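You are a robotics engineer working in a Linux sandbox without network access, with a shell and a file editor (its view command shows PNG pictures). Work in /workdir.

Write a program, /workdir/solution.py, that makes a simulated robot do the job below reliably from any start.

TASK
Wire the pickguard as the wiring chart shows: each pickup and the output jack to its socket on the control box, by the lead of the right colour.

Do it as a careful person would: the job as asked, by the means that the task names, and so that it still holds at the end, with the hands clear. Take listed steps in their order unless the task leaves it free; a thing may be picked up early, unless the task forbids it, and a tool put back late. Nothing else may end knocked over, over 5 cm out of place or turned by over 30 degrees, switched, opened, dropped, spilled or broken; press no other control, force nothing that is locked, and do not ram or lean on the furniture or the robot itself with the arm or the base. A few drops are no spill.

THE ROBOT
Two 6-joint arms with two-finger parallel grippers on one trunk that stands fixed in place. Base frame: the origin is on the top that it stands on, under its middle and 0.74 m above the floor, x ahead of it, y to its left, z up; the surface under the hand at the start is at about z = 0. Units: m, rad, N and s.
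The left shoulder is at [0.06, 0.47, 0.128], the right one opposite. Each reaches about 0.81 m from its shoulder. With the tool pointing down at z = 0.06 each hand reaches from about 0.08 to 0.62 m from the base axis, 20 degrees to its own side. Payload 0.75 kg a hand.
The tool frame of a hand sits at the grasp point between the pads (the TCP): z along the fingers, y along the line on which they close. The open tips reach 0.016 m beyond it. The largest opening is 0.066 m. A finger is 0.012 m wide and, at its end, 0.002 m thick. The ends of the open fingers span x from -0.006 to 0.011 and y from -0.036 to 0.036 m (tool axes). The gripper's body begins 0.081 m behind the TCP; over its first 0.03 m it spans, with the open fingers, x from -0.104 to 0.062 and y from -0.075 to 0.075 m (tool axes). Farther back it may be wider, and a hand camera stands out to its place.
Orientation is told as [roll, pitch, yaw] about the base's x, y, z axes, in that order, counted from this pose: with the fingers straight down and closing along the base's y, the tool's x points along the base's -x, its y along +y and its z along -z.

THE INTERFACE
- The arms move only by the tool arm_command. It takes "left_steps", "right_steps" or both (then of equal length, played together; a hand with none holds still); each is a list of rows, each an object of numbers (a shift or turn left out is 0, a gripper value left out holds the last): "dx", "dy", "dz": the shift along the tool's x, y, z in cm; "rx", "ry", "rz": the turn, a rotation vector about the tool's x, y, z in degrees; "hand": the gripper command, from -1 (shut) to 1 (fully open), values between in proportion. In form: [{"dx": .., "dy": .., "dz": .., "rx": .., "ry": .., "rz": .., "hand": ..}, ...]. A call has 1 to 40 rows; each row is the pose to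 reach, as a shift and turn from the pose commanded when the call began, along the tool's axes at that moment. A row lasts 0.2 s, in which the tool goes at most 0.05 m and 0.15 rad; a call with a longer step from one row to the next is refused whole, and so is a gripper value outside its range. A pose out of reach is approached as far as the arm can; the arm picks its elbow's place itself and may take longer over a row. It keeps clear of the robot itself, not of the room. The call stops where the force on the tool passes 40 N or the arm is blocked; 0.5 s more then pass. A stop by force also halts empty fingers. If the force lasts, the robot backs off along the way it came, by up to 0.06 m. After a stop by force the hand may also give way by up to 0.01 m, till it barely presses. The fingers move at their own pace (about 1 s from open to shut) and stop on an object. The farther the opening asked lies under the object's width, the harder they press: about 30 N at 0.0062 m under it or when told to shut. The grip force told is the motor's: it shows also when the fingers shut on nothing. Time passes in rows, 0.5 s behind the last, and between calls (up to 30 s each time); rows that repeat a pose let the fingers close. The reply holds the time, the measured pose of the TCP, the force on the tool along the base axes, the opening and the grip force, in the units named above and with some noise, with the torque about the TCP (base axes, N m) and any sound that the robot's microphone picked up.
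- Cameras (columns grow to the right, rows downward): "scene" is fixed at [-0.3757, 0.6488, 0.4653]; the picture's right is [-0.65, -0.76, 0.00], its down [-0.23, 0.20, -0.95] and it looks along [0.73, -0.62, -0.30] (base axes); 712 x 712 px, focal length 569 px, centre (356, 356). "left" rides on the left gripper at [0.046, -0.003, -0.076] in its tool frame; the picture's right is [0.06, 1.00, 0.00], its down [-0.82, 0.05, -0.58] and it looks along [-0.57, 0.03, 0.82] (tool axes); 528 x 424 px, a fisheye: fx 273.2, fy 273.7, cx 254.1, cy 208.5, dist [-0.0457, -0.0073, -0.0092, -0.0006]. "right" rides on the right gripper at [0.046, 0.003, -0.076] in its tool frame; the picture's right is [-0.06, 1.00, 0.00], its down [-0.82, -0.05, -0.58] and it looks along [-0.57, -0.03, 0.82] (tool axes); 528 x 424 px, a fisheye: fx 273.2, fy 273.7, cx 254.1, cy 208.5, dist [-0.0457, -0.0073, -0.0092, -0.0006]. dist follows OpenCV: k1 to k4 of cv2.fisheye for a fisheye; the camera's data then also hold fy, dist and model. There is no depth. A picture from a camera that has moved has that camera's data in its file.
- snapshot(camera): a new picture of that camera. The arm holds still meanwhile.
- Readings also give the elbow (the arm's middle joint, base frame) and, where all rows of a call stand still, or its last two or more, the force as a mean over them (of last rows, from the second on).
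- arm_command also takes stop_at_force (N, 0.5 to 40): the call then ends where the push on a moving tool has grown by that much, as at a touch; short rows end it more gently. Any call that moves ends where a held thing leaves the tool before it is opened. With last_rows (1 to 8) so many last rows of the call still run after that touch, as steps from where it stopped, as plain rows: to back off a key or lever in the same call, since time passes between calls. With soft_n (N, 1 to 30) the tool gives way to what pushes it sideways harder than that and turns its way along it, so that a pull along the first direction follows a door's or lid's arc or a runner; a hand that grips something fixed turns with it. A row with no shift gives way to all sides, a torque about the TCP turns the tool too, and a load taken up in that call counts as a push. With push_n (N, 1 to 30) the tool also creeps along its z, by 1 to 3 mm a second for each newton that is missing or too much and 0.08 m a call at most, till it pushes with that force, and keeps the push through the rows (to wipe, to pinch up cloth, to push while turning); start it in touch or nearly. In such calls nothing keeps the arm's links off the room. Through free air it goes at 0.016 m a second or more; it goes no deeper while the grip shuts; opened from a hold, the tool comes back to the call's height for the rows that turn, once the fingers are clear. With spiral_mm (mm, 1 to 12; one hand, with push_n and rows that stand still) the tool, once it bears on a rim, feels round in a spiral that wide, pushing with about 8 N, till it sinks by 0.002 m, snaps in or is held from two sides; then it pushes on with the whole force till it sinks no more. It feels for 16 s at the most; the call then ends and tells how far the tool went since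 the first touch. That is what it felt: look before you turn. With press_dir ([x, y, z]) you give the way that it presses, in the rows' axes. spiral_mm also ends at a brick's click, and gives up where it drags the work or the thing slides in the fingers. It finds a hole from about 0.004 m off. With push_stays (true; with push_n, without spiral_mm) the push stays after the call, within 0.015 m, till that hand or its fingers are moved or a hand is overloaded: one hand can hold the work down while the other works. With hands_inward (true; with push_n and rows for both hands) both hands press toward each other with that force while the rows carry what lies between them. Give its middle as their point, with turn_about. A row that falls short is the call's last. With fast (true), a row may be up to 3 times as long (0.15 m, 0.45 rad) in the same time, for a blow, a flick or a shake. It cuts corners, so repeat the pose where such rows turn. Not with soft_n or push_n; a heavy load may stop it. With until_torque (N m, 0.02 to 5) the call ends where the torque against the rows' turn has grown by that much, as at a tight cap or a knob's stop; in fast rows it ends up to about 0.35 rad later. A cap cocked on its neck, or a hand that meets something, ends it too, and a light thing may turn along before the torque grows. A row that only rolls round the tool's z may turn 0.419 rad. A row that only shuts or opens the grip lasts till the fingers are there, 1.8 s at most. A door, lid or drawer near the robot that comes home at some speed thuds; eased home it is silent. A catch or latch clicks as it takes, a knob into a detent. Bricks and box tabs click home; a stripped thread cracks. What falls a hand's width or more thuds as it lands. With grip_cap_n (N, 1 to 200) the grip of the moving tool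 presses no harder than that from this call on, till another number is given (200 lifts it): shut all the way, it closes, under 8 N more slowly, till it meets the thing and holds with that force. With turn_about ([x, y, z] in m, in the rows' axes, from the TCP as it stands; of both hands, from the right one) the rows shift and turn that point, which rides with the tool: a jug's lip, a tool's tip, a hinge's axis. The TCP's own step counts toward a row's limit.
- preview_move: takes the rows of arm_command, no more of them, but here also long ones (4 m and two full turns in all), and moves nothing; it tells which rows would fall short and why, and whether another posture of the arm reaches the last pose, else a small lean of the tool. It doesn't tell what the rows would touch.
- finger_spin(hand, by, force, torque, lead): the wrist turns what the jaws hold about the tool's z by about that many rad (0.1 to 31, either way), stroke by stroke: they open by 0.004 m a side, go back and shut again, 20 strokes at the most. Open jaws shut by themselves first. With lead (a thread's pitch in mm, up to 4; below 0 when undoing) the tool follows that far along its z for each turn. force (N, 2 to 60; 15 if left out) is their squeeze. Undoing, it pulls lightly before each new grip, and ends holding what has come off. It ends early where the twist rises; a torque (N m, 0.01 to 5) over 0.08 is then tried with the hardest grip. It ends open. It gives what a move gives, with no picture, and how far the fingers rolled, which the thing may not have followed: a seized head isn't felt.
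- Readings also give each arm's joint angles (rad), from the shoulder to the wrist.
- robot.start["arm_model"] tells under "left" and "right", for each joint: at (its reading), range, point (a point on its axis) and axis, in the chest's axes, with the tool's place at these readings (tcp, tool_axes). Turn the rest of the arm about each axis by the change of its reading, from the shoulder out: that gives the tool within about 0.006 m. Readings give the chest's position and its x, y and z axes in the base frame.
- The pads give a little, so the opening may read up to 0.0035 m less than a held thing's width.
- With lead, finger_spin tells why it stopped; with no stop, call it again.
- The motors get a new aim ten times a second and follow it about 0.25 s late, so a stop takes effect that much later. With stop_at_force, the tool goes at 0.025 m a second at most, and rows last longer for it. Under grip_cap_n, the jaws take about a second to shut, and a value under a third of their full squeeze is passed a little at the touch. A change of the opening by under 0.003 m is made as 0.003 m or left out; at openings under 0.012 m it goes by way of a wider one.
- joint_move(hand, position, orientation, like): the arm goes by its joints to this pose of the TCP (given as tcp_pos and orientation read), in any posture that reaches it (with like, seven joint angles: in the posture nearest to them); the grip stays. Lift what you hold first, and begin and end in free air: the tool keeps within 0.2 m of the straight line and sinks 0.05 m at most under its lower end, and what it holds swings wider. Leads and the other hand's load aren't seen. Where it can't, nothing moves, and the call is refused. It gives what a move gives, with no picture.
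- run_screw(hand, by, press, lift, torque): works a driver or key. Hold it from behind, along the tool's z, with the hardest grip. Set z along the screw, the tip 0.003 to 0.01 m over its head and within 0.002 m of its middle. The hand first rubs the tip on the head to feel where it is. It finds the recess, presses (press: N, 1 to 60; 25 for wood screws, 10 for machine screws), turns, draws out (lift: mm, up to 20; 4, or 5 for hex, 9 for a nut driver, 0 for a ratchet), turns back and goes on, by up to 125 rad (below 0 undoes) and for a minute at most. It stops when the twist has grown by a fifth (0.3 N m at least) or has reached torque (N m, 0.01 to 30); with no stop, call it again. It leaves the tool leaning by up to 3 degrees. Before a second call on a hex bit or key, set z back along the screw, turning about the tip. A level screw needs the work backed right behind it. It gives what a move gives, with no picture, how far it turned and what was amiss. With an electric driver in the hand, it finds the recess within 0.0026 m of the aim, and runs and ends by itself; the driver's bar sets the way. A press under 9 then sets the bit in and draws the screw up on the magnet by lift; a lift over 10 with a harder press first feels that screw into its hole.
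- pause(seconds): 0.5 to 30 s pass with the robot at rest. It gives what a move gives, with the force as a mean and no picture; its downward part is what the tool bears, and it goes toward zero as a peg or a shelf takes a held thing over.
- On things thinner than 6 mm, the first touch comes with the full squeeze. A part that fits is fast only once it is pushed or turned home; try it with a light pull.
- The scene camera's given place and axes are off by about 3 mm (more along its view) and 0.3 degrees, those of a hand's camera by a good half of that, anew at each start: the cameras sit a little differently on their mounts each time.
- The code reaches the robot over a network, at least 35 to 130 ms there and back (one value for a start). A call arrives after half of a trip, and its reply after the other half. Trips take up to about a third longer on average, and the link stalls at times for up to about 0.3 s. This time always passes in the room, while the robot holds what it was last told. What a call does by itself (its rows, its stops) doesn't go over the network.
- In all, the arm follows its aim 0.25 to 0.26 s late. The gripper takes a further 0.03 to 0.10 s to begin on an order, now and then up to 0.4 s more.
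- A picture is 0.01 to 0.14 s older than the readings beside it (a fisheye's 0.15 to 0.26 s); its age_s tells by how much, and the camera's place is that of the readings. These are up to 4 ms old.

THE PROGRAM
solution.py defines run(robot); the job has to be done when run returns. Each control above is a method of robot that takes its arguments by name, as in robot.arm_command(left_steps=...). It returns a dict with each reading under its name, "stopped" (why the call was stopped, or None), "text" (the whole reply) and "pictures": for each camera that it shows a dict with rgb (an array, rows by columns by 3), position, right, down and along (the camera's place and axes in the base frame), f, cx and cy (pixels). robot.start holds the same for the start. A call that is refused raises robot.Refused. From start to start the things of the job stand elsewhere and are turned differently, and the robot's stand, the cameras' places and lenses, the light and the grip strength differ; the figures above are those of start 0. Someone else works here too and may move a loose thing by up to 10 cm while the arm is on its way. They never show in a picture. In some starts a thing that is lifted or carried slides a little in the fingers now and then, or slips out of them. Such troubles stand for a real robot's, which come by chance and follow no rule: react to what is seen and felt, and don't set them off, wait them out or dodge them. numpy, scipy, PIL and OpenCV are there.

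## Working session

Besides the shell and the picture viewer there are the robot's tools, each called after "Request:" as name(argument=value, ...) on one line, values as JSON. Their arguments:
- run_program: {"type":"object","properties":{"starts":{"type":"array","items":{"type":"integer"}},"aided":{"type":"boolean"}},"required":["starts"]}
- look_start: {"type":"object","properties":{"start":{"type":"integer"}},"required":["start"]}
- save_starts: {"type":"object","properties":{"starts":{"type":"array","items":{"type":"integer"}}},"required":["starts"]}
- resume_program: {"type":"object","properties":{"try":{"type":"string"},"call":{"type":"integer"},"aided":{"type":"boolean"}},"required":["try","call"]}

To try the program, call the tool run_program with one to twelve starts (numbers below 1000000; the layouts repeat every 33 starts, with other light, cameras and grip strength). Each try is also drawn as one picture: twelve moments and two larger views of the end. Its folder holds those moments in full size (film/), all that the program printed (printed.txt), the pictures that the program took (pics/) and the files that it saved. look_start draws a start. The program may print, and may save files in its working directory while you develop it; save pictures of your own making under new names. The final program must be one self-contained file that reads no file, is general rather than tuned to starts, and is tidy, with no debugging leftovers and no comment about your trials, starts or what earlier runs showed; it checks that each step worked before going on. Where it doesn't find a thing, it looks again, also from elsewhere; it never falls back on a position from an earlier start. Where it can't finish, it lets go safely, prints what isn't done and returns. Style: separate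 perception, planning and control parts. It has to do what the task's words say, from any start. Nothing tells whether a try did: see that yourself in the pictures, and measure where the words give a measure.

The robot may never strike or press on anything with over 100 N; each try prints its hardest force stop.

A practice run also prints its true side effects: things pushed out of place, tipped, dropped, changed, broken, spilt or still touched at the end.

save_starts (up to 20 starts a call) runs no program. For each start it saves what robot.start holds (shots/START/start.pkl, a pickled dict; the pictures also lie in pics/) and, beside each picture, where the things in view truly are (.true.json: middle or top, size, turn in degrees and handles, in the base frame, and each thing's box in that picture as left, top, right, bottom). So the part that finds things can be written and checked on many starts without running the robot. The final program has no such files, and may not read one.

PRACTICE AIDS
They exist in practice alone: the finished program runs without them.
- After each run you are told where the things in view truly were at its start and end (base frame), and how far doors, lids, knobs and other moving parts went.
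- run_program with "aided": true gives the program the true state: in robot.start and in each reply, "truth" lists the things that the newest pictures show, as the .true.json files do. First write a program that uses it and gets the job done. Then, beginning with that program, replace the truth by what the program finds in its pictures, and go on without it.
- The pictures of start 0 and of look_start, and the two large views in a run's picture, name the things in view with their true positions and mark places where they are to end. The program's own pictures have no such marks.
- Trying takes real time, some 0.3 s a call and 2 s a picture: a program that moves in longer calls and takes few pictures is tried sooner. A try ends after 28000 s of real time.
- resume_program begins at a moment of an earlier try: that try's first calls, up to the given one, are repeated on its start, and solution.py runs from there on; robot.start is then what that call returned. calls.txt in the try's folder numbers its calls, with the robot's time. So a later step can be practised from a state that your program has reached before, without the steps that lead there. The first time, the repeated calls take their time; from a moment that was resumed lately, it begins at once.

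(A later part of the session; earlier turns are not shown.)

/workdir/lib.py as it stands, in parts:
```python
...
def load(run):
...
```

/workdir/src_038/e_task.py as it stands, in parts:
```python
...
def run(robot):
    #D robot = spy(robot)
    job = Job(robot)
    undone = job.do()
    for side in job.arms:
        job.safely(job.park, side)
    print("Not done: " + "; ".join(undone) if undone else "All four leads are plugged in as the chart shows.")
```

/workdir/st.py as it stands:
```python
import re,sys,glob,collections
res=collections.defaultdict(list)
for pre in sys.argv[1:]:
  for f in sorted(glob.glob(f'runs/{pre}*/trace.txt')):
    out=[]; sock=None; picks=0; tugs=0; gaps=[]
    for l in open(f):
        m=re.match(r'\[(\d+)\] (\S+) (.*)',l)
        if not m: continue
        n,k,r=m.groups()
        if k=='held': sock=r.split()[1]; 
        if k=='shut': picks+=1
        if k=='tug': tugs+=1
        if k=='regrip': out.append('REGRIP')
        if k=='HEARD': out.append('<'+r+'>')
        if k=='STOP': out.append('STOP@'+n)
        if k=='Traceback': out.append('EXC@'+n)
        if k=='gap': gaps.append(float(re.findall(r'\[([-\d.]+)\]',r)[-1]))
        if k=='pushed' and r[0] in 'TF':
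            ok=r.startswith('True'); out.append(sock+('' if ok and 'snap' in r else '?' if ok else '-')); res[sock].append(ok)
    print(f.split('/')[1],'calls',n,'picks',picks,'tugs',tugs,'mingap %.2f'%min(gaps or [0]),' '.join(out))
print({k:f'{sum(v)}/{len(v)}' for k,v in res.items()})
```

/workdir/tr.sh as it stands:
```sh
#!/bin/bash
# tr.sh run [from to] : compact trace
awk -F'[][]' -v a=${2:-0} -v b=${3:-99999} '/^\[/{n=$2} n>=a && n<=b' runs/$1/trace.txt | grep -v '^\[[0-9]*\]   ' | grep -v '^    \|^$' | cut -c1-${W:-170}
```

```bash
cd /workdir && cat src/c_plan.py
```

```text
# ============================================================================
# Planning
# ============================================================================

# The wiring chart: each lead's colour and its two sockets, in the order in which they are plugged.
WIRING = {"blue": ("B", "BRIDGE"), "yellow": ("M", "MIDDLE"), "red": ("OUT", "JACK"), "white": ("N", "NECK")}
CORD_LENGTH = {"blue": 0.235, "yellow": 0.295, "red": 0.20, "white": 0.335}
# The span of y before the board in which a cord can swing without leaving the bench or meeting other work.
OPEN_SPAN = (-0.19, 0.22)

GRIP_DEPTH = 0.0102     # from the TCP down to the axis of a plug that is taken with the finger tips on the table
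# A finger's inner and outer faces: distance out from the pad, and height over the tip.
FINGER_SECTION = [(0.0, 0.0), (0.002, 0.0), (0.005, 0.010), (0.011, 0.026), (0.022, 0.05)]
# Openings with which a plug is taken, each with the hand's distance to the left of the plug.
FINGER_GAPS = [(0.022, 0.0), (0.017, 0.0), (0.018, 0.003), (0.018, -0.003)]
EYE = np.array([-0.046, 0.0, 0.076])     # about where a hand has its camera, in the hand frame
ARM_LENGTH, HAND_LENGTH = 0.596, 0.2     # shoulder to wrist with the elbow still bent; wrist to TCP
REACH = 0.58                             # from the shoulder, with the fingers down on the table
WRIST_TURN = 2.8                         # of the hand, either way from the direction of the arm
TRAVEL_HEIGHT, CARRY_HEIGHT = 0.10, 0.08
PARKED = {"right": (0.28, -0.45, 0.22), "left": (0.28, 0.40, 0.22)}

# Hand poses from which the bench is searched for the board, and for leads.
BOARD_SEARCH = [(0.36, -0.19, 0.20), (0.30, -0.22, 0.24), (0.38, -0.28, 0.22), (0.33, -0.12, 0.22)]
LOOKOUTS = ([("right", place, 0.0) for place in
             [(0.25, -0.45), (0.39, -0.47), (0.20, -0.28), (0.31, -0.28), (0.18, -0.10), (0.30, -0.10), (0.24, 0.03)]]
            + [("left", place, 0.0) for place in [(0.19, 0.14), (0.30, 0.14), (0.41, 0.15), (0.50, 0.22)]]
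            + [("right", place, 1.5) for place in [(0.25, -0.38), (0.25, -0.20), (0.25, -0.03), (0.37, -0.35)]]
            + [("right", place, -1.2) for place in [(0.20, -0.32), (0.36, -0.20), (0.33, -0.05), (0.48, -0.46)]])
LOOKOUT_HEIGHT, LOOKOUT_PITCH = 0.16, 0.3

# Hand poses in the board frame, varied enough to tell the joints' offsets from the camera's.
SURVEY_POSES = {
    "right": [((-0.03, -0.17, 0.11), (0, 0.15, 0)), ((-0.06, -0.20, 0.09), (0, -0.3, 0.3)),
              ((-0.05, -0.05, 0.10), (0, -0.2, 0)), ((-0.14, 0.0, 0.11), (0, -0.1, 0.2)),
              ((-0.04, 0.11, 0.10), (0, 0.1, 0)), ((0.0, 0.08, 0.14), (0, 0, -1.2)),
              ((-0.02, 0.0, 0.16), (0.35, 0.3, 0)), ((0.02, -0.08, 0.14), (0, 0, 1.3)),
              ((-0.05, -0.10, 0.13), (0, 0.45, 0.6)), ((0.0, 0.0, 0.17), (0, 0.1, 2.6))],
    "left": [((-0.05, 0.22, 0.14), (0, -0.1, -0.8)), ((-0.06, 0.19, 0.11), (0, -0.25, 0)),
             ((-0.16, 0.20, 0.11), (0, -0.2, -0.4)), ((-0.08, 0.21, 0.11), (-0.35, 0.2, 0.2)),
             ((0.0, 0.25, 0.12), (0, -0.1, -1.57)), ((0.04, 0.25, 0.15), (0.2, 0, -2.3)),
             ((-0.14, 0.30, 0.13), (0, -0.45, -0.9))]}


def socket_views(board, socket):
    """Hand poses that show a socket, as (side, position, angles): from above, and aslant to get out of glare."""
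    for side, sideways, pitch, yaw in (("right", 0.0, 0.1, 0.0), ("right", -0.12, -0.3, 1.5), ("right", 0.0, 0.1, -1.3),
                                       ("right", 0.12, 0.1, -1.57), ("left", 0.12, -0.3, -1.5)):
        angles = (0, pitch, board.pose[2] + yaw)
        yield side, board.to_base([-0.01, SOCKETS[socket] + sideways, 0.18]) - hand_axes(angles) @ EYE, angles


def bearing(hand, position):
    """Direction and distance of a place from a hand's shoulder."""
    x, y = position[:2] - hand.chain.points[0, :2]
    return np.arctan2(y, x), np.hypot(x, y)


def lifted(hand, position, angles, height):
    """The pose at a height above a position, drawn toward the shoulder where it would be out of reach."""
    place = np.r_[position[:2], height]
    wrist = place + HAND_LENGTH * hand_axes(angles)[:, 2] - hand.chain.points[1]
    excess = np.hypot(*wrist[:2]) - np.sqrt(ARM_LENGTH ** 2 - wrist[2] ** 2)
    return place - max(excess, 0) * unit(wrist * [1, 1, 0]), angles


def lookouts_near(place):
    """The lookouts as (side, position, angles), those that see a place best first."""
    def cost(lookout):
        _, position, yaw = lookout
        return np.linalg.norm(position - 0.04 * heading(yaw)[:2] - place[:2]) + 0.08 * (yaw != 0)

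    return [(side, (*position, LOOKOUT_HEIGHT), (0, LOOKOUT_PITCH, yaw))
            for side, position, yaw in sorted(LOOKOUTS, key=cost)]


class Grasp:
    """A way to take a plug: by which arm, which way round, and with what lean of the hand."""

    def __init__(self, side, plug, backwards, lean, yaw):
        self.side, self.plug, self.backwards, self.lean, self.yaw = side, plug, backwards, lean, yaw
        self.along, self.aside, self.opening = 0.0, 0.0, 0.022
        self.cost, self.blocked, self.crowded, self.places = 0.0, 0.0, False, []
        self.partner = None     # the lead's other plug, where it lies beside this one

    @property
    def ready_to_insert(self):
        return self.side == "right" and not self.backwards and self.lean == 0 and not self.crowded

    @property
    def angles(self):
        yaw = self.yaw + wrap(self.plug.yaw + np.pi * self.backwards - self.yaw)
        return np.array([0.0, np.clip(self.plug.pitch, -0.6, 0.6) * (-1) ** self.backwards + self.lean, yaw])

    @property
    def position(self):
        angles = self.angles
        return self.holding_at(self.plug.at(self.along) + self.aside * hand_axes(angles)[:, 1], angles)

    def holding_at(self, centre, angles):
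        """Where the hand is when it has the plug at a place."""
        return centre + hand_axes(angles)[:, 2] * (GRIP_DEPTH + 0.006 * abs(self.lean))

    def repeats(self, other):
        return ((self.side, self.backwards, self.lean) == (other.side, other.backwards, other.lean)
                and np.linalg.norm(self.plug.centre - other.plug.centre) < 0.01)

    def swept_points(self, nearest):
        """Points on the ground that the finger tips pass as they shut, from so near the plug's axis outward."""
        reach = self.opening / 2 + 0.004
        local = level_grid((-0.011, -reach), (0.005, reach + 1e-4), -0.014, 0.001).reshape(-1, 3)
        return self.position + local[np.abs(local[:, 1] + self.aside) > nearest] @ hand_axes(self.angles).T

    def meets_board(self, board, margin):
        """Whether the open fingers, thicker by a margin, would come down on the board or on what stands on it."""
        local = [(x, side * (self.opening / 2 + out + margin * (out > 0)), up - 0.016)
                 for x in (-0.010, -0.004, 0.003) for side in (-1, 1) for out, up in FINGER_SECTION]
        points = self.position + np.array(local) @ hand_axes(self.angles).T
        ground = ground_height(board, points)
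        return np.any((ground > 0) & (ground - points[:, 2] > 0.003))

    def fit_fingers(self, sighting, board):
        """Choose the hand's place at the plug and the opening that keep the fingers clearest of cords and board."""
        choices = []
        for along, (opening, aside) in itertools.product((0.0, 0.002, -0.002, -0.004), FINGER_GAPS):
            self.along, self.opening, self.aside = along, opening, aside
            others = sighting.share(sighting.other_leads, self.swept_points(0.0055))
            blocked = (others + sighting.share(sighting.own_lead, self.swept_points(0.008))
                       + 0.15 * self.meets_board(board, 0.002) + self.meets_board(board, -0.001))
            cost = blocked + 2 * abs(along) - 3 * opening + 12 * abs(aside)
            choices.append((cost, blocked, others > 0.025, along, opening, aside))
        _, self.blocked, self.crowded, self.along, self.opening, self.aside = min(choices)


def grasps_of(hands, plug, leans):
    """The grasps on a plug that the arms' reach and the wrists allow."""
    for (side, hand), backwards, lean in itertools.product(hands.items(), (False, True), leans):
        direction, distance = bearing(hand, plug.centre)
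        twist = wrap(plug.yaw + np.pi * backwards - direction)
        if distance < REACH and abs(twist) < WRIST_TURN:
            yield Grasp(side, plug, backwards, lean, direction + twist)


class LeadPlanner:
    """Plans how to move one lead without winding up its cord or sweeping things away with it."""

    def __init__(self, hands, board, colour, filled, others):
        self.hands, self.board, self.colour, self.others = hands, board, colour, others
        first, second = WIRING[colour]
        self.anchor = first if first in filled else second if second in filled else None
        self.socket = second if self.anchor == first else first

    def from_anchor(self, place):
        """The way from where the cord leaves its plugged end to a place, in the board frame."""
        return self.board.to_local(place)[:2] - (-0.04, SOCKETS[self.anchor])

    def strain(self, place, slack):
        """How much farther a place is from the lead's plugged end than a length of cord reaches with ease."""
        return 0.0 if self.anchor is None else max(np.linalg.norm(self.from_anchor(place)) - 0.75 * slack, 0.0)

    def easy_turn(self, plug, partner):
        """The turn that points a plug at the sockets and unwinds its cord."""
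        pin = wrap(plug.yaw - self.board.pose[2])
        if self.anchor is not None:
            x, y = self.from_anchor(plug.centre)
            chord = np.arctan2(y, x) % (2 * np.pi)
            return 2 * np.pi * (SOCKETS[self.socket] < SOCKETS[self.anchor]) - chord - wrap(pin - chord)
        if partner is not None:
            sense = -np.sign(np.cross(plug.axis, partner.centre - plug.centre)[2])
            return sense * (-sense * pin % (2 * np.pi))
        return -pin

    def open_places(self):
        """Places on the table before the board, each with a cost for its distance from the socket and other plugs."""
        for x, y in itertools.product((-0.21, -0.18, -0.15, -0.12), np.linspace(*OPEN_SPAN, 15)):
            place = self.board.to_base([x, y, PLUG_RADIUS + 0.002])
            if 0.21 < bearing(self.hands["right"], place)[1] < 0.52:
                yield place, (2 * abs(y - SOCKETS[self.socket]) + 4 * abs(x + 0.175)
                              + sum(np.linalg.norm(place - other.centre) < 0.045 for other in self.others))

    def resting_places(self, grasp, easy):
        """Hand poses that lay a held plug ready for the right hand, as (cost, position, angles), the best first."""
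        hand, pin, poses = self.hands[grasp.side], grasp.plug.yaw - self.board.pose[2], []
        for place, cost in self.open_places():
            direction, distance = bearing(hand, place)
            way = np.linalg.norm(place - grasp.plug.centre)
            cost += way + (way < 0.04) + 50 * (self.strain(place, CORD_LENGTH[self.colour]) + max(distance - 0.55, 0))
            for rest in np.radians([-60, -30, 0, 30, 60, 90, 120]):
                # The cord may turn the plug back a good way, and the right hand must still be able to take it.
                awkward = max(abs(rest - bearing(self.hands["right"], place)[0]) - 1.5, 0)
                twist = wrap(grasp.yaw + rest - pin - direction)
                if abs(twist) < WRIST_TURN - 0.1:
                    angles = np.array([0.0, grasp.lean, direction + twist])
                    turning = turn_cost(angles[2] - grasp.yaw - rest, easy) + 0.1 * abs(rest) + 0.5 * awkward
                    poses.append((cost + turning, grasp.holding_at(place, angles), angles))
        return sorted(poses, key=lambda pose: pose[0])

    def plug_grasps(self, plugs, tried):
        """All ways to take one of the plugs: the most direct first, those tried before late."""
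        options, middle = [], self.board.to_base([-0.2, np.mean(OPEN_SPAN), 0])
        for plug in plugs:
            partner = next((other for other in plugs if other is not plug and plug.axis @ other.axis > 0.5
                            and np.linalg.norm(other.centre - plug.centre) < 0.08), None)
            easy = self.easy_turn(plug, partner)
            # A plug's cord swings toward its partner as it turns; that side should be the open bench.
            swing = 0.0 if partner is None else unit(partner.centre - plug.centre) @ unit(middle - plug.centre)
            for grasp in grasps_of(self.hands, plug, (0, 0.4, -0.4)):
                grasp.partner, grasp.places = partner, self.resting_places(grasp, easy)
                distance = bearing(self.hands[grasp.side], plug.centre)[1]
                grasp.cost = (turn_cost(self.board.pose[2] - grasp.yaw, easy) if grasp.ready_to_insert
                              else 2 + grasp.places[0][0])
                grasp.cost += (2 * abs(grasp.lean) + 4 * (plug.score < 0.7) - plug.score - 0.7 * swing
                               + 5 * max(0.22 - distance, distance - 0.5, 0)
                               + 1.5 * sum(grasp.repeats(other) for other in tried))
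                options.append(grasp)
        return sorted(options, key=lambda grasp: grasp.cost)

    def cord_grasps(self, cords, stuck, tried):
        """Ways to take the cord near a stuck plug and pull it into the open, the best first."""
        options = []
        for cord in cords:
            tail = np.linalg.norm(cord.centre - stuck)
            for grasp in grasps_of(self.hands, cord, (0,)):
                hand, slack = self.hands[grasp.side], CORD_LENGTH[self.colour] - tail
                grasp.places = sorted(
                    ((10 * abs(np.linalg.norm(place - cord.centre) - 0.07) + 6 * self.board.to_local(place)[0]
                      + 50 * max(self.strain(place, slack) - self.strain(cord.centre, slack), 0)
                      + 50 * max(bearing(hand, place)[1] - 0.55, 0), place + 0.02 * UP, grasp.angles)
                     for place, _ in self.open_places()), key=lambda pose: pose[0])
                grasp.cost = (10 * tail + grasp.places[0][0] + 0.3 * (grasp.side == "left")
                              + 0.2 * abs(grasp.yaw - bearing(hand, cord.centre)[0])
                              + sum(grasp.repeats(other) for other in tried))
                if tail > 0.03 and not grasp.meets_board(self.board, 0.002):
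                    options.append(grasp)
        return sorted(options, key=lambda grasp: grasp.cost)


def turn_cost(angle, easy):
    """The cost of turning a plug by an angle: high if that is the other way round than the easy turn."""
    return abs(angle) * (0.1 if abs(angle - easy) < np.pi else 2.0)


def sliding_poses(board, position, angles, grasp):
    """Where a held plug goes first, so that its loop of cord swings away from the other work.

    The loop is stiff: it swings toward a plug that is pulled or lifted, and away from one that is pushed.
    """
    forward, inward = heading(grasp.plug.yaw), heading(grasp.plug.yaw + np.pi / 2)
    inward *= -np.sign(inward @ board.axes[:, 1])
    lane = position + np.outer(np.linspace(0, 0.06, 7), inward)[:, None] + np.outer((-0.03, 0, 0.03), forward)
    if (grasp.partner is None or board.to_local(position)[1] < OPEN_SPAN[1]
            or ground_height(board, lane).max() > BOARD_TOP):
        return []
    position = position + forward * (-0.018 if (grasp.partner.centre - position) @ inward > 0 else 0.025)
    return [(position + 0.015 * inward, angles), (position + 0.06 * inward + 0.03 * UP, angles)]


def turning_pose(hand, board, position, angles):
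    """Where a held plug goes, turned as little as can be, before it may be turned; None if it may be turned at once."""
    x, y, _ = board.to_local(position)
    if OPEN_SPAN[0] < y < OPEN_SPAN[1]:
        return None
    place = board.to_base([min(x, -0.13), np.clip(y, *OPEN_SPAN), CARRY_HEIGHT])
    direction = bearing(hand, place)[0]
    return place, np.array([0.0, angles[1], direction + np.clip(angles[2] - direction, -2.7, 2.7)])


def is_spanned(socket, filled):
    """Whether a lead that is plugged in at both ends runs across the way to a socket."""
    return any({first, second} <= filled and within(SOCKETS[socket], sorted((SOCKETS[first], SOCKETS[second])))
               for first, second in WIRING.values())


class Line:
    """The line along which a held plug goes into a socket, aimed so far left of and above the hole."""

    def __init__(self, board, socket, held, aim=(0, 0)):
        self.axes, self.axis = board.axes, board.axes[:, 0]
        self.hole = board.socket(socket) + self.axes[:, 1:] @ aim
        self.tip = held.at(PIN_TIP)
        self.angles = np.array([0.0, -held.pitch, board.pose[2]])

    def pose(self, depth, above=0.0):
        """The hand's pose with the pin's tip that deep, and that far above the line."""
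        return self.hole + depth * self.axis + above * UP - hand_axes(self.angles) @ self.tip, self.angles

    def tip_of(self, arm):
        """How deep the pin's tip is, and how far left of and above the line."""
        return (arm.position + hand_axes(arm.angles) @ self.tip - self.hole) @ self.axes

    def stray(self, arm):
        return np.linalg.norm(self.tip_of(arm)[1:])

    def centre_on(self, arm):
        """Shift the line sideways to where the pin is."""
        self.hole = self.hole + self.axes[:, 1:] @ self.tip_of(arm)[1:]
```

```bash
cd /workdir && python3 st2.py 038; python3 st2.py 030 025 023; python3 st.py 038; python3 - <<'E'
import pickle,numpy as np,subprocess
subprocess.run('python3 st2.py 038 >/dev/null',shell=True)
np.set_printoptions(precision=1,suppress=True,linewidth=200)
T=pickle.load(open('tries.pkl','rb'))
for t in T:
    if t['sock'] in('M','N'):
        p=t['path']
        print(t['run'][4:],t['n'],t['sock'],t['k'],'ok' if t['ok'] else 'MISS',np.array(t['glide']),'pitch',t['pitch'],'tips',' '.join(str(x[1:4]) for x in p[:4]))
E
```

```text
B 15 first 7/10 glide err [-0.2 -0.1] [0.4 0.4] contact err [-0.6 -0.5] [1.2 1. ]
BRIDGE 13 first 9/10 glide err [-0.   0.2] [0.5 0.4] contact err [-0.1 -0.3] [1.6 0.8]
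M 22 first 7/12 glide err [0. 0.] [0.3 0.4] contact err [ 0.2 -0.2] [0.8 0.7]
MIDDLE 14 first 8/10 glide err [ 0. -0.] [0.5 0.5] contact err [-0.5 -0.5] [0.8 1. ]
OUT 14 first 9/10 glide err [-0.   0.1] [0.5 0.3] contact err [0.3 0. ] [0.6 0.6]
JACK 14 first 9/11 glide err [0.1 0.1] [0.4 0.4] contact err [ 0.4 -0.4] [0.8 0.9]
N 22 first 10/13 glide err [-0.1  0.1] [0.5 0.4] contact err [-0.2 -0.2] [1.  1.1]
NECK 34 first 5/11 glide err [0.  0.1] [0.5 0.5] contact err [-0.1 -0.5] [1.2 1.6]
0 0.5 26 32
0.5 1 38 50
1 1.5 21 31
1.5 2 8 12
2 2.5 3 9
2.5 9 0 14
ok [ 0.1 -0.1] [0.8 0.6]
miss [-0.4 -0.7] [1.4 1.7]
B 38 first 21/28 glide err [-0.  0.] [0.5 0.5] contact err [0.1 0. ] [1.  0.8]
BRIDGE 43 first 16/22 glide err [-0.  -0.3] [0.7 0.7] contact err [-0.3 -0.5] [1.1 1.4]
M 35 first 21/25 glide err [-0.1  0.1] [0.6 0.5] contact err [0.4 0. ] [0.5 0.7]
MIDDLE 43 first 14/24 glide err [0. 0.] [0.8 0.9] contact err [-0.  -0.1] [1.  1.4]
OUT 36 first 22/28 glide err [0.1 0.1] [0.5 0.5] contact err [-0.  0.] [0.9 1. ]
JACK 43 first 18/26 glide err [ 0. -0.] [0.4 0.5] contact err [0.2 0.3] [0.9 0.9]
N 35 first 22/27 glide err [-0.  0.] [0.5 0.4] contact err [-0.2 -0.2] [0.8 0.8]
NECK 65 first 14/28 glide err [ 0.  -0.1] [0.7 1.2] contact err [-0.1 -0.3] [1.2 2.1]
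0 0.5 65 72
0.5 1 97 114
1 1.5 46 63
1.5 2 11 19
2 2.5 4 22
2.5 9 0 48
ok [0.  0.1] [0.7 0.6]
miss [-0.1 -0.5] [1.4 2.3]
038_start200 calls 878 picks 11 tugs 0 mingap 0.87 B- B BRIDGE M REGRIP MIDDLE OUT JACK? REGRIP REGRIP N NECK
038_start201 calls 940 picks 13 tugs 0 mingap 0.84 B BRIDGE M MIDDLE OUT JACK N NECK REGRIP STOP@901
038_start202 calls 977 picks 10 tugs 0 mingap 0.04 B BRIDGE M- M MIDDLE OUT- OUT JACK N- N- N- N- N- N- N- N- N NECK- NECK- NECK
038_start203 calls 884 picks 11 tugs 0 mingap 0.98 B BRIDGE M- M- M- M- M MIDDLE STOP@487 OUT JACK- JACK N NECK
038_start204 calls 771 picks 9 tugs 0 mingap 0.77 B BRIDGE M MIDDLE OUT STOP@437 JACK N- N NECK- NECK
038_start205 calls 1377 picks 22 tugs 3 mingap 0.91 B BRIDGE M- M- M- M MIDDLE- MIDDLE OUT- OUT JACK N NECK
038_start206 calls 995 picks 10 tugs 0 mingap 0.09 B- B BRIDGE M MIDDLE OUT JACK- JACK N NECK- NECK- NECK- NECK- NECK- NECK- NECK- NECK- NECK- NECK- NECK
038_start207 calls 843 picks 10 tugs 0 mingap 0.58 B BRIDGE M- M MIDDLE OUT JACK N- N NECK- NECK
038_start208 calls 873 picks 10 tugs 0 mingap 0.57 B BRIDGE M MIDDLE- MIDDLE OUT JACK N NECK- STOP@788 NECK? REGRIP STOP@811
038_start209 calls 871 picks 11 tugs 0 mingap 0.83 B BRIDGE- BRIDGE M- M MIDDLE OUT JACK N NECK- NECK
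038_start210 calls 1066 picks 17 tugs 1 mingap 0.82 B- B BRIDGE M MIDDLE OUT JACK N NECK- NECK- NECK- NECK- NECK- NECK
038_start211 calls 716 picks 9 tugs 0 mingap 0.96 B BRIDGE M MIDDLE STOP@400 OUT JACK N NECK- NECK
{'B': '12/15', 'BRIDGE': '12/13', 'M': '12/22', 'MIDDLE': '12/14', 'OUT': '12/14', 'JACK': '12/14', 'N': '12/22', 'NECK': '12/34'}
start200 343 M 0 ok [-1.7  0.5  0.5] pitch 0.03 tips [-0.8  1.   1. ] [-0.7  1.   0.4] [-0.7  1.   0.4] [0.1 0.6 0.1]
start200 757 N 0 ok [-3.  -0.3  0.6] pitch 0.0 tips [-1.7  0.7 -0.2] [ 0.1  0.3 -0.9] [ 1.   0.6 -0.8] [ 1.4  0.3 -0.8]
start201 274 M 0 ok [-3.  -0.1  0.9] pitch -0.01 tips [-1.2  1.3  0.1] [-0.2  1.6 -0.3] [-0.2  1.6 -0.5] [-0.1  1.7 -0.4]
start201 650 N 0 ok [-1.8 -0.6  0.2] pitch -0.0 tips [-0.2  0.8 -0.8] [ 0.4  1.1 -0.7] [ 0.4  1.1 -0.7] [ 0.9  0.7 -0.6]
start202 265 M 0 MISS [-0.8  0.4  0.1] pitch 0.0 tips [-1.2  0.2 -0.4] [-1.1  0.1 -0.4] [-1.   0.1 -0.4] [-1.   0.3 -0.3]
start202 284 M 1 ok [-2.1 -0.2 -0.9] pitch -0.0 tips [-1.1  0.4  0.4] [-1.1 -0.1  0.3] [-0.8  0.1  0.4] [1.5 0.4 1.1]
start202 630 N 0 MISS [-1.1 -0.2  0.6] pitch -0.1 tips [1.3 0.8 2.7]
start202 638 N 1 MISS [-3.2  0.6  0.4] pitch -0.1 tips [-1.  -0.4 -0.1] [ 0.3  0.2 -0.7] [ 0.3  0.2 -1.2] [ 0.4  0.9 -1.4]
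start202 658 N 2 MISS [-2.9 -0.1 -0.2] pitch -0.0 tips [-3.  -0.2 -1.3] [-0.1 -2.9 -1.4]
start202 667 N 3 MISS [-4.7 -0.3  0.2] pitch -0.0 tips [-2.7 -0.4 -0.1] [-1.7 -0.  -0.5] [-0.3 -0.1  0.2] [-0.1  0.1 -0.8]
start202 688 N 4 MISS [-3.6 -0.5  0.1] pitch -0.0 tips [-1.2 -0.1 -0.1] [-0.1  0.6 -1. ] [ 0.   0.7 -1.2] [ 0.1  1.1 -1.4]
start202 709 N 5 MISS [-2.5 -0.   0.3] pitch -0.0 tips [-0.2 -0.3 -1.2] [-0.2  0.3 -1.8] [-0.1  0.7 -2.1] [-0.1  0.7 -2. ]
start202 729 N 6 MISS [-1.8  0.5  0.6] pitch -0.0 tips [-1.1 -0.8 -1.7] [-0.1 -1.  -1.6] [-0.1 -0.9 -1.6] [ 0.  -0.7 -1.9]
start202 749 N 7 MISS [-1.  -0.4 -0.3] pitch -0.0 tips [-0.1  0.3 -0.6] [ 0.   0.4 -0.4] [ 0.1  0.6 -0.4] [ 0.2  0.7 -0.4]
start202 830 N 0 ok [-1.6  0.6  0.3] pitch -0.0 tips [ 0.5 -0.1  0.3] [ 1.2  0.6 -0.1] [ 1.3  0.6 -0.1] [ 3.1 -0.1  0.2]
start203 268 M 0 MISS [-1.1 -0.3 -0.4] pitch 0.0 tips [-0.2  0.2 -0.2] [ 0.2 -0.2 -0.1] [ 0.5 -0.2  0.1] [ 0.7 -0.   0.2]
start203 289 M 1 MISS [-1.8  0.1 -0. ] pitch -0.0 tips [-2.2 -0.7 -1.9] [-0.9 -1.1 -1.8] [-0.9 -1.1 -1.8] [-1.  -1.1 -1.8]
start203 309 M 2 MISS [-2.1 -0.1  0.5] pitch -0.0 tips [-0.2 -0.3 -0.6] [-0.1 -0.2 -0.6] [-0.1 -0.1 -0.6] [-0.1  0.1 -0.6]
start203 329 M 3 MISS [-1.6 -0.6  0.3] pitch -0.0 tips [-2.  -1.  -0.8] [-0.5 -2.  -1.9]
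start203 338 M 4 ok [-2.2  0.4  0.5] pitch -0.0 tips [ 0.4  0.6 -0.5] [ 1.3  0.9 -1.4] [ 1.4  0.7 -1.6] [ 1.9  0.7 -1.5]
start203 722 N 0 ok [-3.9 -0.1  0. ] pitch 0.0 tips [-2.5 -0.2 -0.3] [-1.8 -0.7 -0.9] [-0.5 -1.8 -1. ] [ 0.5 -1.2 -0.8]
start204 268 M 0 ok [-1.3  0.2 -0.1] pitch 0.04 tips [-0.1  0.2  0.8] [0.2 0.3 0.6] [1.5 0.2 0.9] [2.2 0.1 0.8]
start204 605 N 0 MISS [-1.5 -0.1  0.1] pitch -0.0 tips [-0.8 -1.3  0.4] [-0.8 -1.3  0.6] [-0.3 -2.   0.3] [-0.2 -1.9  0.4]
start204 625 N 1 ok [-1.5 -1.2 -0.7] pitch -0.0 tips [-1.  -0.7 -0.4] [ 1.  -0.1  0.2] [2.7 0.5 0.1] [ 2.9  0.6 -0. ]
start205 254 M 0 MISS [-2.6  0.3 -0.1] pitch -0.0 tips [-1.1  0.2 -0.4] [-0.5  0.5 -0.4] [-0.3  0.5 -0.3] [-0.3  0.4 -0.3]
start205 273 M 1 MISS [-3.3 -0.4 -0.1] pitch -0.0 tips [-0.4  0.7 -0.2] [0.  0.8 0.2] [-0.2  0.4  0.2] [-0.2  0.4  0.1]
start205 292 M 2 MISS [-3.1  0.1 -0.1] pitch -0.01 tips [-1.3  0.7 -0.3] [-0.3  1.  -1.2] [-0.4  1.2 -1.4] [-0.3  1.2 -1.4]
start205 312 M 3 ok [-2.1 -0.1  0.1] pitch -0.06 tips [-0.8 -0.1  0.1] [ 0.7 -0.3 -0.1] [ 0.8 -0.3 -0.2] [ 1.6  0.  -0.7]
start205 1257 N 0 ok [-1.8  0.  -0.1] pitch 0.01 tips [ 0.4 -0.7 -0.6] [ 1.  -0.7 -0.3] [ 2.7 -0.1  0.2] [ 3.2 -0.2  0.2]
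start206 275 M 0 ok [-3.  -0.3  0.2] pitch -0.01 tips [-2.4 -0.3 -0.1] [ 0.7 -0.4  0.5] [ 2.1 -0.3  0.2] [ 2.2 -0.2  0.2]
start206 627 N 0 ok [-2.3 -0.8 -0.5] pitch -0.01 tips [-0.3  0.9  0.7] [0.1 0.5 0.6] [ 2.  -0.3  0.3] [ 2.8 -0.4  0. ]
start207 273 M 0 MISS [-2.8 -0.3  0.3] pitch 0.04 tips [-2.4  0.  -0.6] [-2.4  0.4 -0.6] [-2.3  0.5 -0.5] [-1.9  0.8 -0.1]
start207 291 M 1 ok [-3.   0.2 -0.1] pitch -0.01 tips [-1.9  0.3  0.1] [-1.8  0.3  0.2] [ 1.2 -0.1 -0.2] [ 2.7  0.1 -0.1]
start207 637 N 0 MISS [-2.1  0.3  1.2] pitch -0.05 tips [-1.2  1.   1.9] [-1.   1.2  2.1]
start207 646 N 1 ok [-3.5 -0.2 -0.4] pitch -0.05 tips [-0.9  0.5 -0.5] [ 1.3  0.2 -0.4] [ 1.9 -0.  -1.1] [ 2.7 -0.1 -1. ]
start208 271 M 0 ok [-2.4 -0.   0.2] pitch 0.02 tips [0.2 0.9 0.1] [ 0.9  0.8 -0.6] [ 1.8  0.6 -0.5] [ 3.1  0.6 -0.5]
start208 621 N 0 ok [-1.7 -0.3  0.1] pitch -0.0 tips [-0.  -1.5 -0.6] [ 0.9 -0.8 -0.8] [ 1.1 -0.2 -1.1] [ 2.7  0.7 -0.5]
start209 286 M 0 MISS [-1.8  0.1  0.8] pitch -0.0 tips [-0.2 -0.9  0.8] [-0.2 -0.8  0.9] [-0.2 -0.9  1. ] [-0.1 -0.8  1.2]
start209 305 M 1 ok [-4.1  0.1 -0.7] pitch -0.0 tips [-2.8 -0.3 -0.3] [-1.4  0.7  0.5] [-1.1  0.1 -0.2] [0.7 0.5 0.5]
start209 686 N 0 ok [-1.8  0.6 -0.6] pitch -0.01 tips [ 0.5 -0.1 -0.7] [ 1.6  0.2 -0.2] [ 1.7  0.3 -0.2] [ 2.9  0.3 -0.1]
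start210 272 M 0 ok [-2.5  0.4 -0.6] pitch 0.02 tips [-0.6 -0.2 -0.5] [ 0.2  0.2 -0.2] [ 0.3  0.2 -0.1] [ 1.2  0.1 -0.1]
start210 819 N 0 ok [-3.1  0.2  0.1] pitch -0.0 tips [-1.5  0.1 -0. ] [-0.1 -0.2  1. ] [0.7 0.4 0.4] [0.7 0.3 0.3]
start211 260 M 0 ok [-2.7  0.5 -0.1] pitch 0.02 tips [-0.9  0.1  0.2] [ 0.3 -0.1  0.3] [ 0.5 -0.1  0.1] [0.8 0.2 0.5]
start211 585 N 0 ok [-2.5  0.6 -0.2] pitch -0.0 tips [-2.4  1.   0. ] [ 0.8  0.5 -0.1] [ 1.9  0.1 -0.6] [ 2.8  0.4 -0.4]
```

```bash
cd /workdir && W=260 ./tr.sh 038_start203 225 360; echo; W=260 ./tr.sh 038_start205 225 335; cat src/b_qheld.py
```

```text
[226] search yellow ['(195.5 -23.0 5.0 y73 p0.0 s0.99)', '(155.1 -10.9 5.0 y74 p0.0 s0.97)']
[239] inspect 3 (195.0 -22.3 5.8 y73 p-1.3 s1.00) TRUE [196. -16.   5.] y73 t90
[239] grasp right False 0 [0.   0.   1.28] 0.0 0.022 0.0 False cost -0.82 blocked 0.00
[252] down [  0.36  -0.12 -10.22] [0.8, 0.9, -1.2]
[253] shut 0.009 (0.4 0.0 -10.2 y0 p0.0 s0.00)
[254] slid 0 [194.92 -24.    26.84]
[260] held yellow M 0.009 (0.4 0.0 -10.2 y0 p0.0 s0.00) (-1.1 0.5 -10.1 y0 p0.0 s0.85) hand [ 294.04 -253.11   49.11] TRUE [ 297. -249.   39.] y0 t90 aim (0, 0)
[268] glide [-1.14 -0.35 -0.36] aim (0, 0) pitch 0.00
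[275] pushed False [3.01 0.24 0.49] NO CLICK 8.0
[280] held yellow M 0.009 (0.4 0.0 -10.2 y0 p0.0 s0.00) (-1.2 0.7 -10.0 y0 p0.0 s0.88) hand [ 292.06 -253.3    48.35] TRUE [ 295. -249.   38.] y0 t90 aim (0, 0)
[289] glide [-1.77  0.1  -0.01] aim (0, 0) pitch -0.00
[295] pushed False [-0.84 -1.03 -1.9 ] NO CLICK 8.0
[300] held yellow M 0.009 (0.4 0.0 -10.2 y0 p0.0 s0.00) (-0.5 0.7 -10.2 y0 p0.0 s0.83) hand [ 290.01 -253.25   48.7 ] TRUE [ 293. -249.   39.] y0 t90 aim (0, -0.0017)
[309] glide [-2.13 -0.05  0.46] aim (0, 0) pitch -0.00
[315] pushed False [ 0.23  0.47 -0.48] NO CLICK 8.0
[320] held yellow M 0.009 (0.4 0.0 -10.2 y0 p0.0 s0.00) (-0.8 0.6 -10.2 y0 p0.0 s0.84) hand [ 290.93 -255.18   47.75] TRUE [ 293. -251.   37.] y0 t90 aim (0, 0.0017)
[329] glide [-1.62 -0.56  0.29] aim (0, 0) pitch -0.00
[331] pushed False [-0.5  -2.05 -1.89] NO CLICK 2.0
[338] glide [-2.17  0.43  0.51] aim (0, 0) pitch -0.00
[351] pushed True [13.6   0.1  -0.58] snap 12.0
[358] gap M [ 0.03  0.32 -7.97] [1.]
[358] cord M 0.0

[226] inspect 3 (274.3 -104.1 6.2 y121 p-2.0 s1.00) TRUE [277. -99.   5.] y122 t90
[226] grasp right False 0 [0.   0.   2.11] 0.0 0.022 0.0 False cost -1.43 blocked 0.00
[238] down [ -0.67   1.54 -10.75] [3.3, 4.2, 1.8]
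[239] shut 0.0091 (-0.7 0.0 -10.2 y0 p0.2 s0.00)
[240] slid 0 [ 274.92 -101.7    26.57]
[246] held yellow M 0.0091 (-0.7 0.0 -10.2 y0 p0.2 s0.00) (-3.2 0.2 -10.2 y0 p0.2 s0.91) hand [ 336.1  -253.34   48.09] TRUE [ 343. -250.   37.] y1 t90 aim (0, 0)
[254] glide [-2.61  0.34 -0.15] aim (0, 0) pitch -0.00
[260] pushed False [-0.09  0.29 -0.14] NO CLICK 8.0
[265] held yellow M 0.0091 (-0.7 0.0 -10.2 y0 p0.2 s0.00) (-3.5 0.3 -10.4 y0 p0.2 s0.90) hand [ 335.84 -252.55   48.8 ] TRUE [ 342. -249.   37.] y0 t89 aim (0, 0)
[273] glide [-3.31 -0.44 -0.13] aim (0, 0) pitch -0.00
[279] pushed False [-0.12  0.28  0.2 ] NO CLICK 8.0
[284] held yellow M 0.0091 (-0.7 0.0 -10.2 y0 p0.2 s0.00) (-3.6 0.3 -10.4 y0 p0.2 s0.90) hand [ 336.6  -251.84   48.93] TRUE [ 342. -248.   37.] y0 t89 aim (0, -0.0017)
[292] glide [-3.14  0.07 -0.05] aim (0, 0) pitch -0.01
[299] pushed False [-0.09  1.18 -1.4 ] NO CLICK 8.0
[304] held yellow M 0.0091 (-0.7 0.0 -10.2 y0 p0.2 s0.00) (-3.9 0.3 -11.7 y0 p0.2 s0.91) hand [ 337.88 -252.55   48.71] TRUE [ 343. -249.   37.] y0 t89 aim (0, 0.0017)
[312] glide [-2.12 -0.1   0.07] aim (0, 0) pitch -0.06
[328] pushed True [13.26 -0.22  0.36] snap 12.0
[335] gap M [-0.22  0.23  4.76] [1.]
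[335] cord M 0.0


# ============================================================================
# Perception: the plug between the fingers
# ============================================================================

HEIGHT_NOISE = 0.0006       # of a held plug's height, as one picture tells it


def pin_probes(margin):
    """Points inside (weight above 0) and outside the pin's outline in the picture: along, across, upward, weight."""
    probes = [(0.0275 - 1.3 * margin, 0, 0, 5), (0.0275 + 1.3 * margin, 0, 0, -5)]
    for along, side in itertools.product((0.020, 0.0225, 0.025), (-1, 1)):
        probes += [(along, side * (0.0016 - margin), 0, 1), (along, side * (0.0016 + margin), 0, -1)]
    return np.array(probes)


def boot_probes(margin):
    """The same for the boot and the body's shoulder."""
    probes = []
    for side in (-1, 1):
        for along, radius in ((-0.015, 0.0035), (-0.017, 0.0031), (-0.019, 0.0028)):
            probes += [(along, side * (radius - margin), 0, 1), (along, side * (radius + margin), 0, -1)]
        for along, across, upward in ((-0.0212, 0.0021, -0.0012), (-0.0112, 0.0046, -0.002)):
            probes += [(along + margin, side * across, upward, 2), (along - margin, side * across, upward, -2)]
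    return np.array(probes)


def find_held(view, colour, expected):
    """The held plug in the hand frame, from a view with its pin over the board; the expected one if that is unclear."""
    camera = view.hand.camera_on_tool().carried(np.zeros(3), TOOL_DOWN)
    logs = np.log(cv2.GaussianBlur(view.rgb, (0, 0), 0.8) + 8)
    warmth = logs[..., 0] - logs[..., 2]
    ahead = sample(warmth, camera.project(level_grid((0.028, -0.004), (0.036, 0.004), expected.centre[2], 0.001)))
    metal, coloured = ramp(1 - warmth / max(np.percentile(ahead, 75), 0.2), 0, 0.7), colour_maps(view)[colour]
    frame, spread = hand_axes((0, expected.pitch, 0)).T, np.array([0.004, 0.001, 0.0025])

    def fits(shifts, margin):
        return np.array([sample(signal, camera.project(expected.centre + shifts[:, None] + probes[:, :3] @ frame))
                         @ probes[:, 3] * 2 / np.abs(probes[:, 3]).sum()
                         for signal, probes in ((metal, pin_probes(margin)), (coloured, boot_probes(margin)))])

    shift = np.zeros(3)
    for margin, width, count in ((0.0013, 1.2, 600), (0.0006, 0.3, 200)):
        shift, _ = best_of(lambda x: fits(x, margin).mean(0) - 0.012 * ((x / spread) ** 2).sum(1),
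                           shift, width * spread, 6, count)
    pin, boot = fits(shift[None], 0.001)[:, 0]
    if pin < 0.6 or boot < 0.5:
        return expected
    shift[2] -= np.clip(shift[2], -HEIGHT_NOISE, HEIGHT_NOISE)
    return Plug(expected.centre + shift, 0.0, expected.pitch, min(pin, boot))


def as_tilted(held, expected):
    """The held plug with its pin's tip kept, but the tip's odd height put down to a tilt: one view can't tell which."""
    pitch = held.pitch + np.clip((expected.centre[2] - held.centre[2]) / PIN_TIP, -0.2, 0.2)
    return Plug(held.at(PIN_TIP) - PIN_TIP * axis_of(0.0, pitch), 0.0, pitch, held.score)
```

```bash
cd /workdir && W=260 ./tr.sh 038_start206 660 995; echo; W=260 ./tr.sh 038_start210 850 1066; cat pv.py
```

```text
[670] inspect 3 (287.1 44.2 5.5 y84 p11.8 s0.75) TRUE [290.  45.   6.] y-88 t82
[670] grasp right False 0 [0.   0.   1.46] 0.0 0.022 0.0 False cost -0.53 blocked 0.00
[687] down [-1.26  0.84 -8.1 ] [-7.9, -18.0, 8.2]
[688] shut 0.0088 (-1.3 0.0 -10.2 y0 p0.1 s0.00)
[689] slid 0 [291.04  45.49  24.5 ]
[699] held white NECK 0.0088 (-1.3 0.0 -10.2 y0 p0.1 s0.00) (-0.9 0.0 -15.5 y0 p0.1 s0.85) hand [293.29 -46.78  50.91] TRUE [294. -47.  43.] y189 t81 aim (0, 0)
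[706] glide [-2.98 -0.21  0.47] aim (0, 0) pitch -0.20
[712] pushed False [ 2.17  0.18 -0.54] NO CLICK 8.0
[717] held white NECK 0.0088 (-1.3 0.0 -10.2 y0 p0.1 s0.00) (-0.9 0.1 -15.5 y0 p0.1 s0.85) hand [294.07 -49.3   49.06] TRUE [295. -49.  41.] y189 t81 aim (0, 0)
[724] glide [-2.39 -0.13 -0.29] aim (0, 0) pitch -0.00
[731] pushed False [2.02 1.24 0.63] NO CLICK 8.0
[736] held white NECK 0.0088 (-1.3 0.0 -10.2 y0 p0.1 s0.00) (-0.8 0.1 -15.6 y0 p0.1 s0.80) hand [291.23 -49.42  49.24] TRUE [292. -49.  42.] y189 t81 aim (0, -0.0017)
[743] glide [-2.17 -0.05  0.6 ] aim (0, 0) pitch -0.20
[744] pushed False [ 0.03 -2.34 -2.31] NO CLICK 0.0
[751] glide [-3.53 -0.28  0.41] aim (0, 0) pitch -0.20
[753] pushed False [-0.95 -2.3   0.74] NO CLICK 0.0
[761] glide [-1.91  0.68  0.78] aim (0, 0) pitch -0.20
[762] pushed False [-0.32  1.96  4.1 ] NO CLICK 0.0
[770] glide [-1.51  0.51  0.63] aim (0, 0) pitch -0.20
[778] pushed False [ 2.2   1.64 -0.09] NO CLICK 8.0
[783] held white NECK 0.0088 (-1.3 0.0 -10.2 y0 p0.1 s0.00) (-0.8 0.1 -15.6 y0 p0.1 s0.82) hand [294.85 -48.55  48.03] TRUE [295. -49.  40.] y189 t81 aim (0, 0.0017)
[791] glide [-1.23  0.43  2.16] aim (0, 0) pitch -0.20
[797] glide [-0.87  0.42  0.72] aim (0, 0) pitch -0.20
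[804] pushed False [ 2.44  1.1  -1.54] NO CLICK 8.0
[809] held white NECK 0.0088 (-1.3 0.0 -10.2 y0 p0.1 s0.00) (-0.7 0.1 -15.8 y0 p0.1 s0.85) hand [292.75 -49.1   48.81] TRUE [293. -49.  41.] y189 t81 aim (0.0015, 0)
[816] glide [-2.63  0.15  0.35] aim (0, 0) pitch -0.00
[823] pushed False [ 2.39  2.38 -0.77] NO CLICK 8.0
[831] glide [-1.58 -1.22 -1.76] aim (0, 0) pitch -0.00
[836] glide [-2.27  0.18 -0.18] aim (0, 0) pitch -0.00
[844] pushed False [2.09 0.48 0.39] NO CLICK 8.0
[849] held white NECK 0.0088 (-1.3 0.0 -10.2 y0 p0.1 s0.00) (-1.0 0.1 -15.5 y0 p0.1 s0.86) hand [290.36 -48.05  49.72] TRUE [291. -48.  42.] y189 t81 aim (-0.0015, 0)
[857] glide [-1.65  0.14 -0.41] aim (0, 0) pitch -0.00
[864] pushed False [1.96 0.62 0.59] NO CLICK 8.0
[869] laid [172.43 -54.51  17.71] [-0.  0. -0.] 0.0088
[875] gap NECK [-0.95  1.54 35.18] [0.13]
[875] cord NECK 0.002925966
[879] gap NECK [-1.    2.08 11.83] [0.18]
[879] cord NECK 0.002925966
[884] gap NECK [-0.38 -0.88  2.52] [0.09]
[884] cord NECK 0.002925966
[888] gap NECK [-0.1  -0.38 13.72] [0.09]
[888] cord NECK 0.002925966
[894] gap NECK [-0.83  0.7   7.85] [0.12]
[894] cord NECK 0.002925966
[900] search white ['(169.6 -55.3 5.0 y80 p0.0 s0.98)']
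[913] inspect 3 (169.7 -55.1 4.7 y82 p2.4 s0.71) TRUE [172. -53.   5.] y262 t90
[913] grasp right False 0 [0.   0.   1.43] 0.0 0.022 0.0 False cost -0.84 blocked 0.00
[927] down [-1.18  0.71 -8.39] [-0.6, -3.0, -0.1]
[928] shut 0.0088 (-1.2 0.0 -10.2 y0 p0.5 s0.00)
[929] slid 0 [170.28 -53.88  23.54]
[937] held white NECK 0.0088 (-1.2 0.0 -10.2 y0 p0.5 s0.00) (-2.9 0.4 -10.2 y0 p0.5 s0.90) hand [293.9  -50.13  49.92] TRUE [295. -50.  41.] y181 t89 aim (0, 0)
[944] glide [-2.95  0.73  0.02] aim (0, 0) pitch -0.01
[956] pushed True [13.18  0.2  -0.29] snap 12.0
[963] gap NECK [-0.59 -0.18  3.04] [1.]
[963] cord NECK 0.0
[967] gap B [-0.52  0.02 -8.03] [0.99]
[967] cord B 0.004394511
[971] gap BRIDGE [ 0.4  -0.19  9.97] [1.]
[971] cord BRIDGE 0.0043772776
[975] gap M [-0.09 -0.07 -2.99] [1.]
[975] cord M 0.0
[979] gap MIDDLE [-0.1  -0.29  3.57] [0.84]
[979] cord MIDDLE 0.0
[983] gap OUT [-0.13 -0.06 -2.3 ] [1.]
[983] cord OUT 0.0
[987] gap JACK [ -0.22  -0.2  -11.9 ] [0.96]
[987] cord JACK 0.22606182
[991] gap N [-0.94 -0.07 -7.75] [0.87]
[991] cord N 0.0
[995] gap NECK [-0.7  -0.34 -3.45] [1.]
[995] cord NECK 0.0

[863] inspect 3 (288.9 46.4 8.9 y85 p6.3 s0.84) TRUE [291.  49.   7.] y-66 t82
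[863] grasp right False 0 [0.   0.   1.48] 0.0 0.022 0.0 False cost -0.49 blocked 0.00
[874] down [ -3.36  -0.8  -19.12] [-3.7, -7.6, -2.4]
[874] shut 0.0222 (-3.4 0.0 -19.1 y0 p0.9 s0.00)
[882] search white ['(290.1 46.3 5.0 y86 p0.0 s0.95)', '(251.7 175.7 5.0 y249 p0.0 s0.53)']
[896] inspect 3 (289.2 46.5 8.4 y84 p7.0 s0.83) TRUE [291.  49.   7.] y-66 t82
[896] grasp right False 0 [0.   0.   1.46] 0.0 0.022 0.0 False cost 1.02 blocked 0.00
[911] down [  0.64   0.2  -10.95] [-1.8, -0.9, -0.6]
[912] shut 0.0094 (0.6 0.0 -10.2 y0 p-0.1 s0.00)
[913] slid 0 [290.01  47.41  25.81]
[921] held white NECK 0.0094 (0.6 0.0 -10.2 y0 p-0.1 s0.00) (0.6 0.7 -14.4 y0 p-0.1 s0.87) hand [292.41 -50.07  48.48] TRUE [294. -49.  40.] y210 t82 aim (0, 0)
[928] glide [-2.23 -0.18  0.39] aim (0, 0) pitch -0.16
[936] pushed False [ 1.77  1.81 -0.99] NO CLICK 8.0
[941] held white NECK 0.0094 (0.6 0.0 -10.2 y0 p-0.1 s0.00) (0.5 0.6 -14.8 y0 p-0.1 s0.86) hand [290.94 -49.92  48.04] TRUE [292. -49.  39.] y212 t82 aim (0, 0)
[948] glide [-3.76  0.54  0.39] aim (0, 0) pitch 0.00
[949] pushed False [-3.3  -1.89 -3.58] NO CLICK 0.0
[957] glide [-2.2  -2.62 -1.23] aim (0, 0) pitch 0.00
[963] glide [-2.68  0.23 -0.81] aim (0, 0) pitch 0.00
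[965] pushed False [ 1.26  2.28 -0.62] NO CLICK 0.0
[972] glide [-4.25 -0.32 -0.01] aim (0, 0) pitch 0.00
[984] pushed False [ 4.94 -0.3  -2.45] NO CLICK 8.0
[989] held white NECK 0.0094 (0.6 0.0 -10.2 y0 p-0.1 s0.00) (0.8 0.7 -15.7 y0 p-0.1 s0.86) hand [290.42 -48.97  49.28] TRUE [291. -48.  40.] y220 t81 aim (0, -0.0017)
[997] glide [-1.94  0.49  0.1 ] aim (0, 0) pitch -0.20
[998] pushed False [-0.02  1.27  1.95] NO CLICK 0.0
[1006] glide [-3.19 -1.56 -1.59] aim (0, 0) pitch -0.20
[1011] glide [-2.42  0.17  0.65] aim (0, 0) pitch -0.20
[1027] pushed True [16.85  0.25  0.18] snap 18.0
[1034] gap NECK [ -0.34  -0.3  -14.46] [1.]
[1034] cord NECK 0.0
[1038] gap B [-0.48  0.16 -2.7 ] [1.]
[1038] cord B 0.0021518932
[1042] gap BRIDGE [-0.18  0.21 14.75] [1.]
[1042] cord BRIDGE 0.0011902753
[1046] gap M [-0.35  0.19 -0.34] [1.]
[1046] cord M 0.0
[1050] gap MIDDLE [ 0.53 -0.11 16.42] [0.82]
[1050] cord MIDDLE 0.0
[1054] gap OUT [-0.87  0.31 -4.88] [1.]
[1054] cord OUT 0.0
[1058] gap JACK [-1.59 -0.55  9.09] [1.]
[1058] cord JACK 0.0
[1062] gap N [-0.25  0.7   9.68] [0.92]
[1062] cord N 0.0
[1066] gap NECK [ -0.25   0.01 -11.65] [1.]
[1066] cord NECK 0.0
from lib import *
import sys
# pv run n1 n2 ... : pictures of a run
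L,H,V,b=load(sys.argv[1]); ims=[]
for n in sys.argv[2:]:
    v=min(V,key=lambda v:abs(v.n-int(n))); im=(255*(big(v,1.2)/255.)**.8).astype(np.uint8); cv2.putText(im,str(v.n),(4,22),0,.8,(255,0,255),2); ims.append(im)
save(ims,3)
```

```bash
cd /workdir && for a in "203 487" "204 437" "211 400" "208 788" "208 811" "201 901"; do set -- $a; echo "== $a"; awk -F'[][]' -v a=$(($2-4)) -v b=$(($2+2)) '/^\[/{n=$2} n>=a && n<=b' runs/038_start$1/trace.txt | grep -v torque | cut -c1-190; done
```

```text
== 203 487
[487] STOP chest axes: [[1.0, 0.0, 0.0], [0.0, 1.0, 0.0], [0.0, 0.0, 1.0]]
== 204 437
[437] STOP chest axes: [[1.0, 0.0, 0.0], [0.0, 1.0, 0.0], [0.0, 0.0, 1.0]]
== 211 400
[399] laid [ 221.83 -317.44   18.6 ] [-0.01  0.    2.61] 0.009
[400] STOP chest axes: [[1.0, 0.0, 0.0], [0.0, 1.0, 0.0], [0.0, 0.0, 1.0]]
== 208 788
[784]   push 16.0 [-0.33  0.89] [ 8.13  0.14 -0.49] [-18.7, -2.3, 3.8] 0.0097 
[785]   push 18.0 [-0.68  2.12] [ 8.28  0.22 -0.49] [-27.5, -14.3, -2.2] 0.0097 
[786]   push 18.0 [-1.22  3.35] [10.94  0.22 -1.35] [-11.7, 4.7, 0.9] 0.0097 
[787]   push 18.0 [-1.22  3.35] [11.06  0.15 -1.28] [-32.2, -20.6, -7.5] 0.0097 
[788] STOP stopped in row 1 (right hand): the force on the tool passed its limit at 40 N (the readings are from after the stop); the commanded pose is now the me
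[788]   push 18.0 [-1.6  6. ] [10.95 -0.28 -0.87] [-1.9, -2.4, -0.7] 0.0097 
[788] pushed True [10.95 -0.28 -0.87] NO CLICK 18.0
== 208 811
[807]   push 14.0 [0. 0.] [ 8.8   0.35 -1.39] [-30.4, -22.4, -0.5] 0.0099 
[808]   push 16.0 [-0.87  3.48] [ 9.72  0.22 -1.27] [-9.4, 9.1, 5.4] 0.0099 
[809]   push 16.0 [-0.87  3.48] [10.03  0.14 -1.37] [-11.8, 6.8, 4.6] 0.0099 
[810]   push 18.0 [-1.21  6.  ] [14.95 -0.39 -0.07] [-17.1, -2.7, -1.0] 0.0097 snap
[811] STOP stopped in row 1 (right hand): the force on the tool passed its limit at 40 N (the readings are from after the stop); the commanded pose is now the me
[811]   push 18.0 [-1.21  6.  ] [14.72 -0.28  0.25] [4.4, 5.9, 3.6] 0.0097 
[811] pushed [14.72 -0.28  0.25] snap 18.0
== 201 901
[897]   push 16.0 [0.57 0.57] [10.68 -0.49 -0.28] [-27.1, -10.1, 3.0] 0.0089 
[898]   push 18.0 [1.8  1.28] [12.44 -0.47 -0.09] [-30.0, -13.1, 0.4] 0.0091 
[899]   push 18.0 [1.8  1.28] [12.99 -0.51  0.01] [-30.7, -13.1, -0.2] 0.0089 
[900]   push 20.0 [3.08 1.26] [14.79 -0.39  0.1 ] [-33.3, -16.5, -0.1] 0.0089 
[901] STOP stopped in row 1 (right hand): the force on the tool passed its limit at 40 N (the readings are from after the stop); the commanded pose is now the me
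[901]   push 20.0 [3.08 1.26] [14.85  0.1  -0.04] [2.2, 2.4, 1.3] 0.0089 
[901] pushed [14.85  0.1  -0.04] NO CLICK 20.0
```

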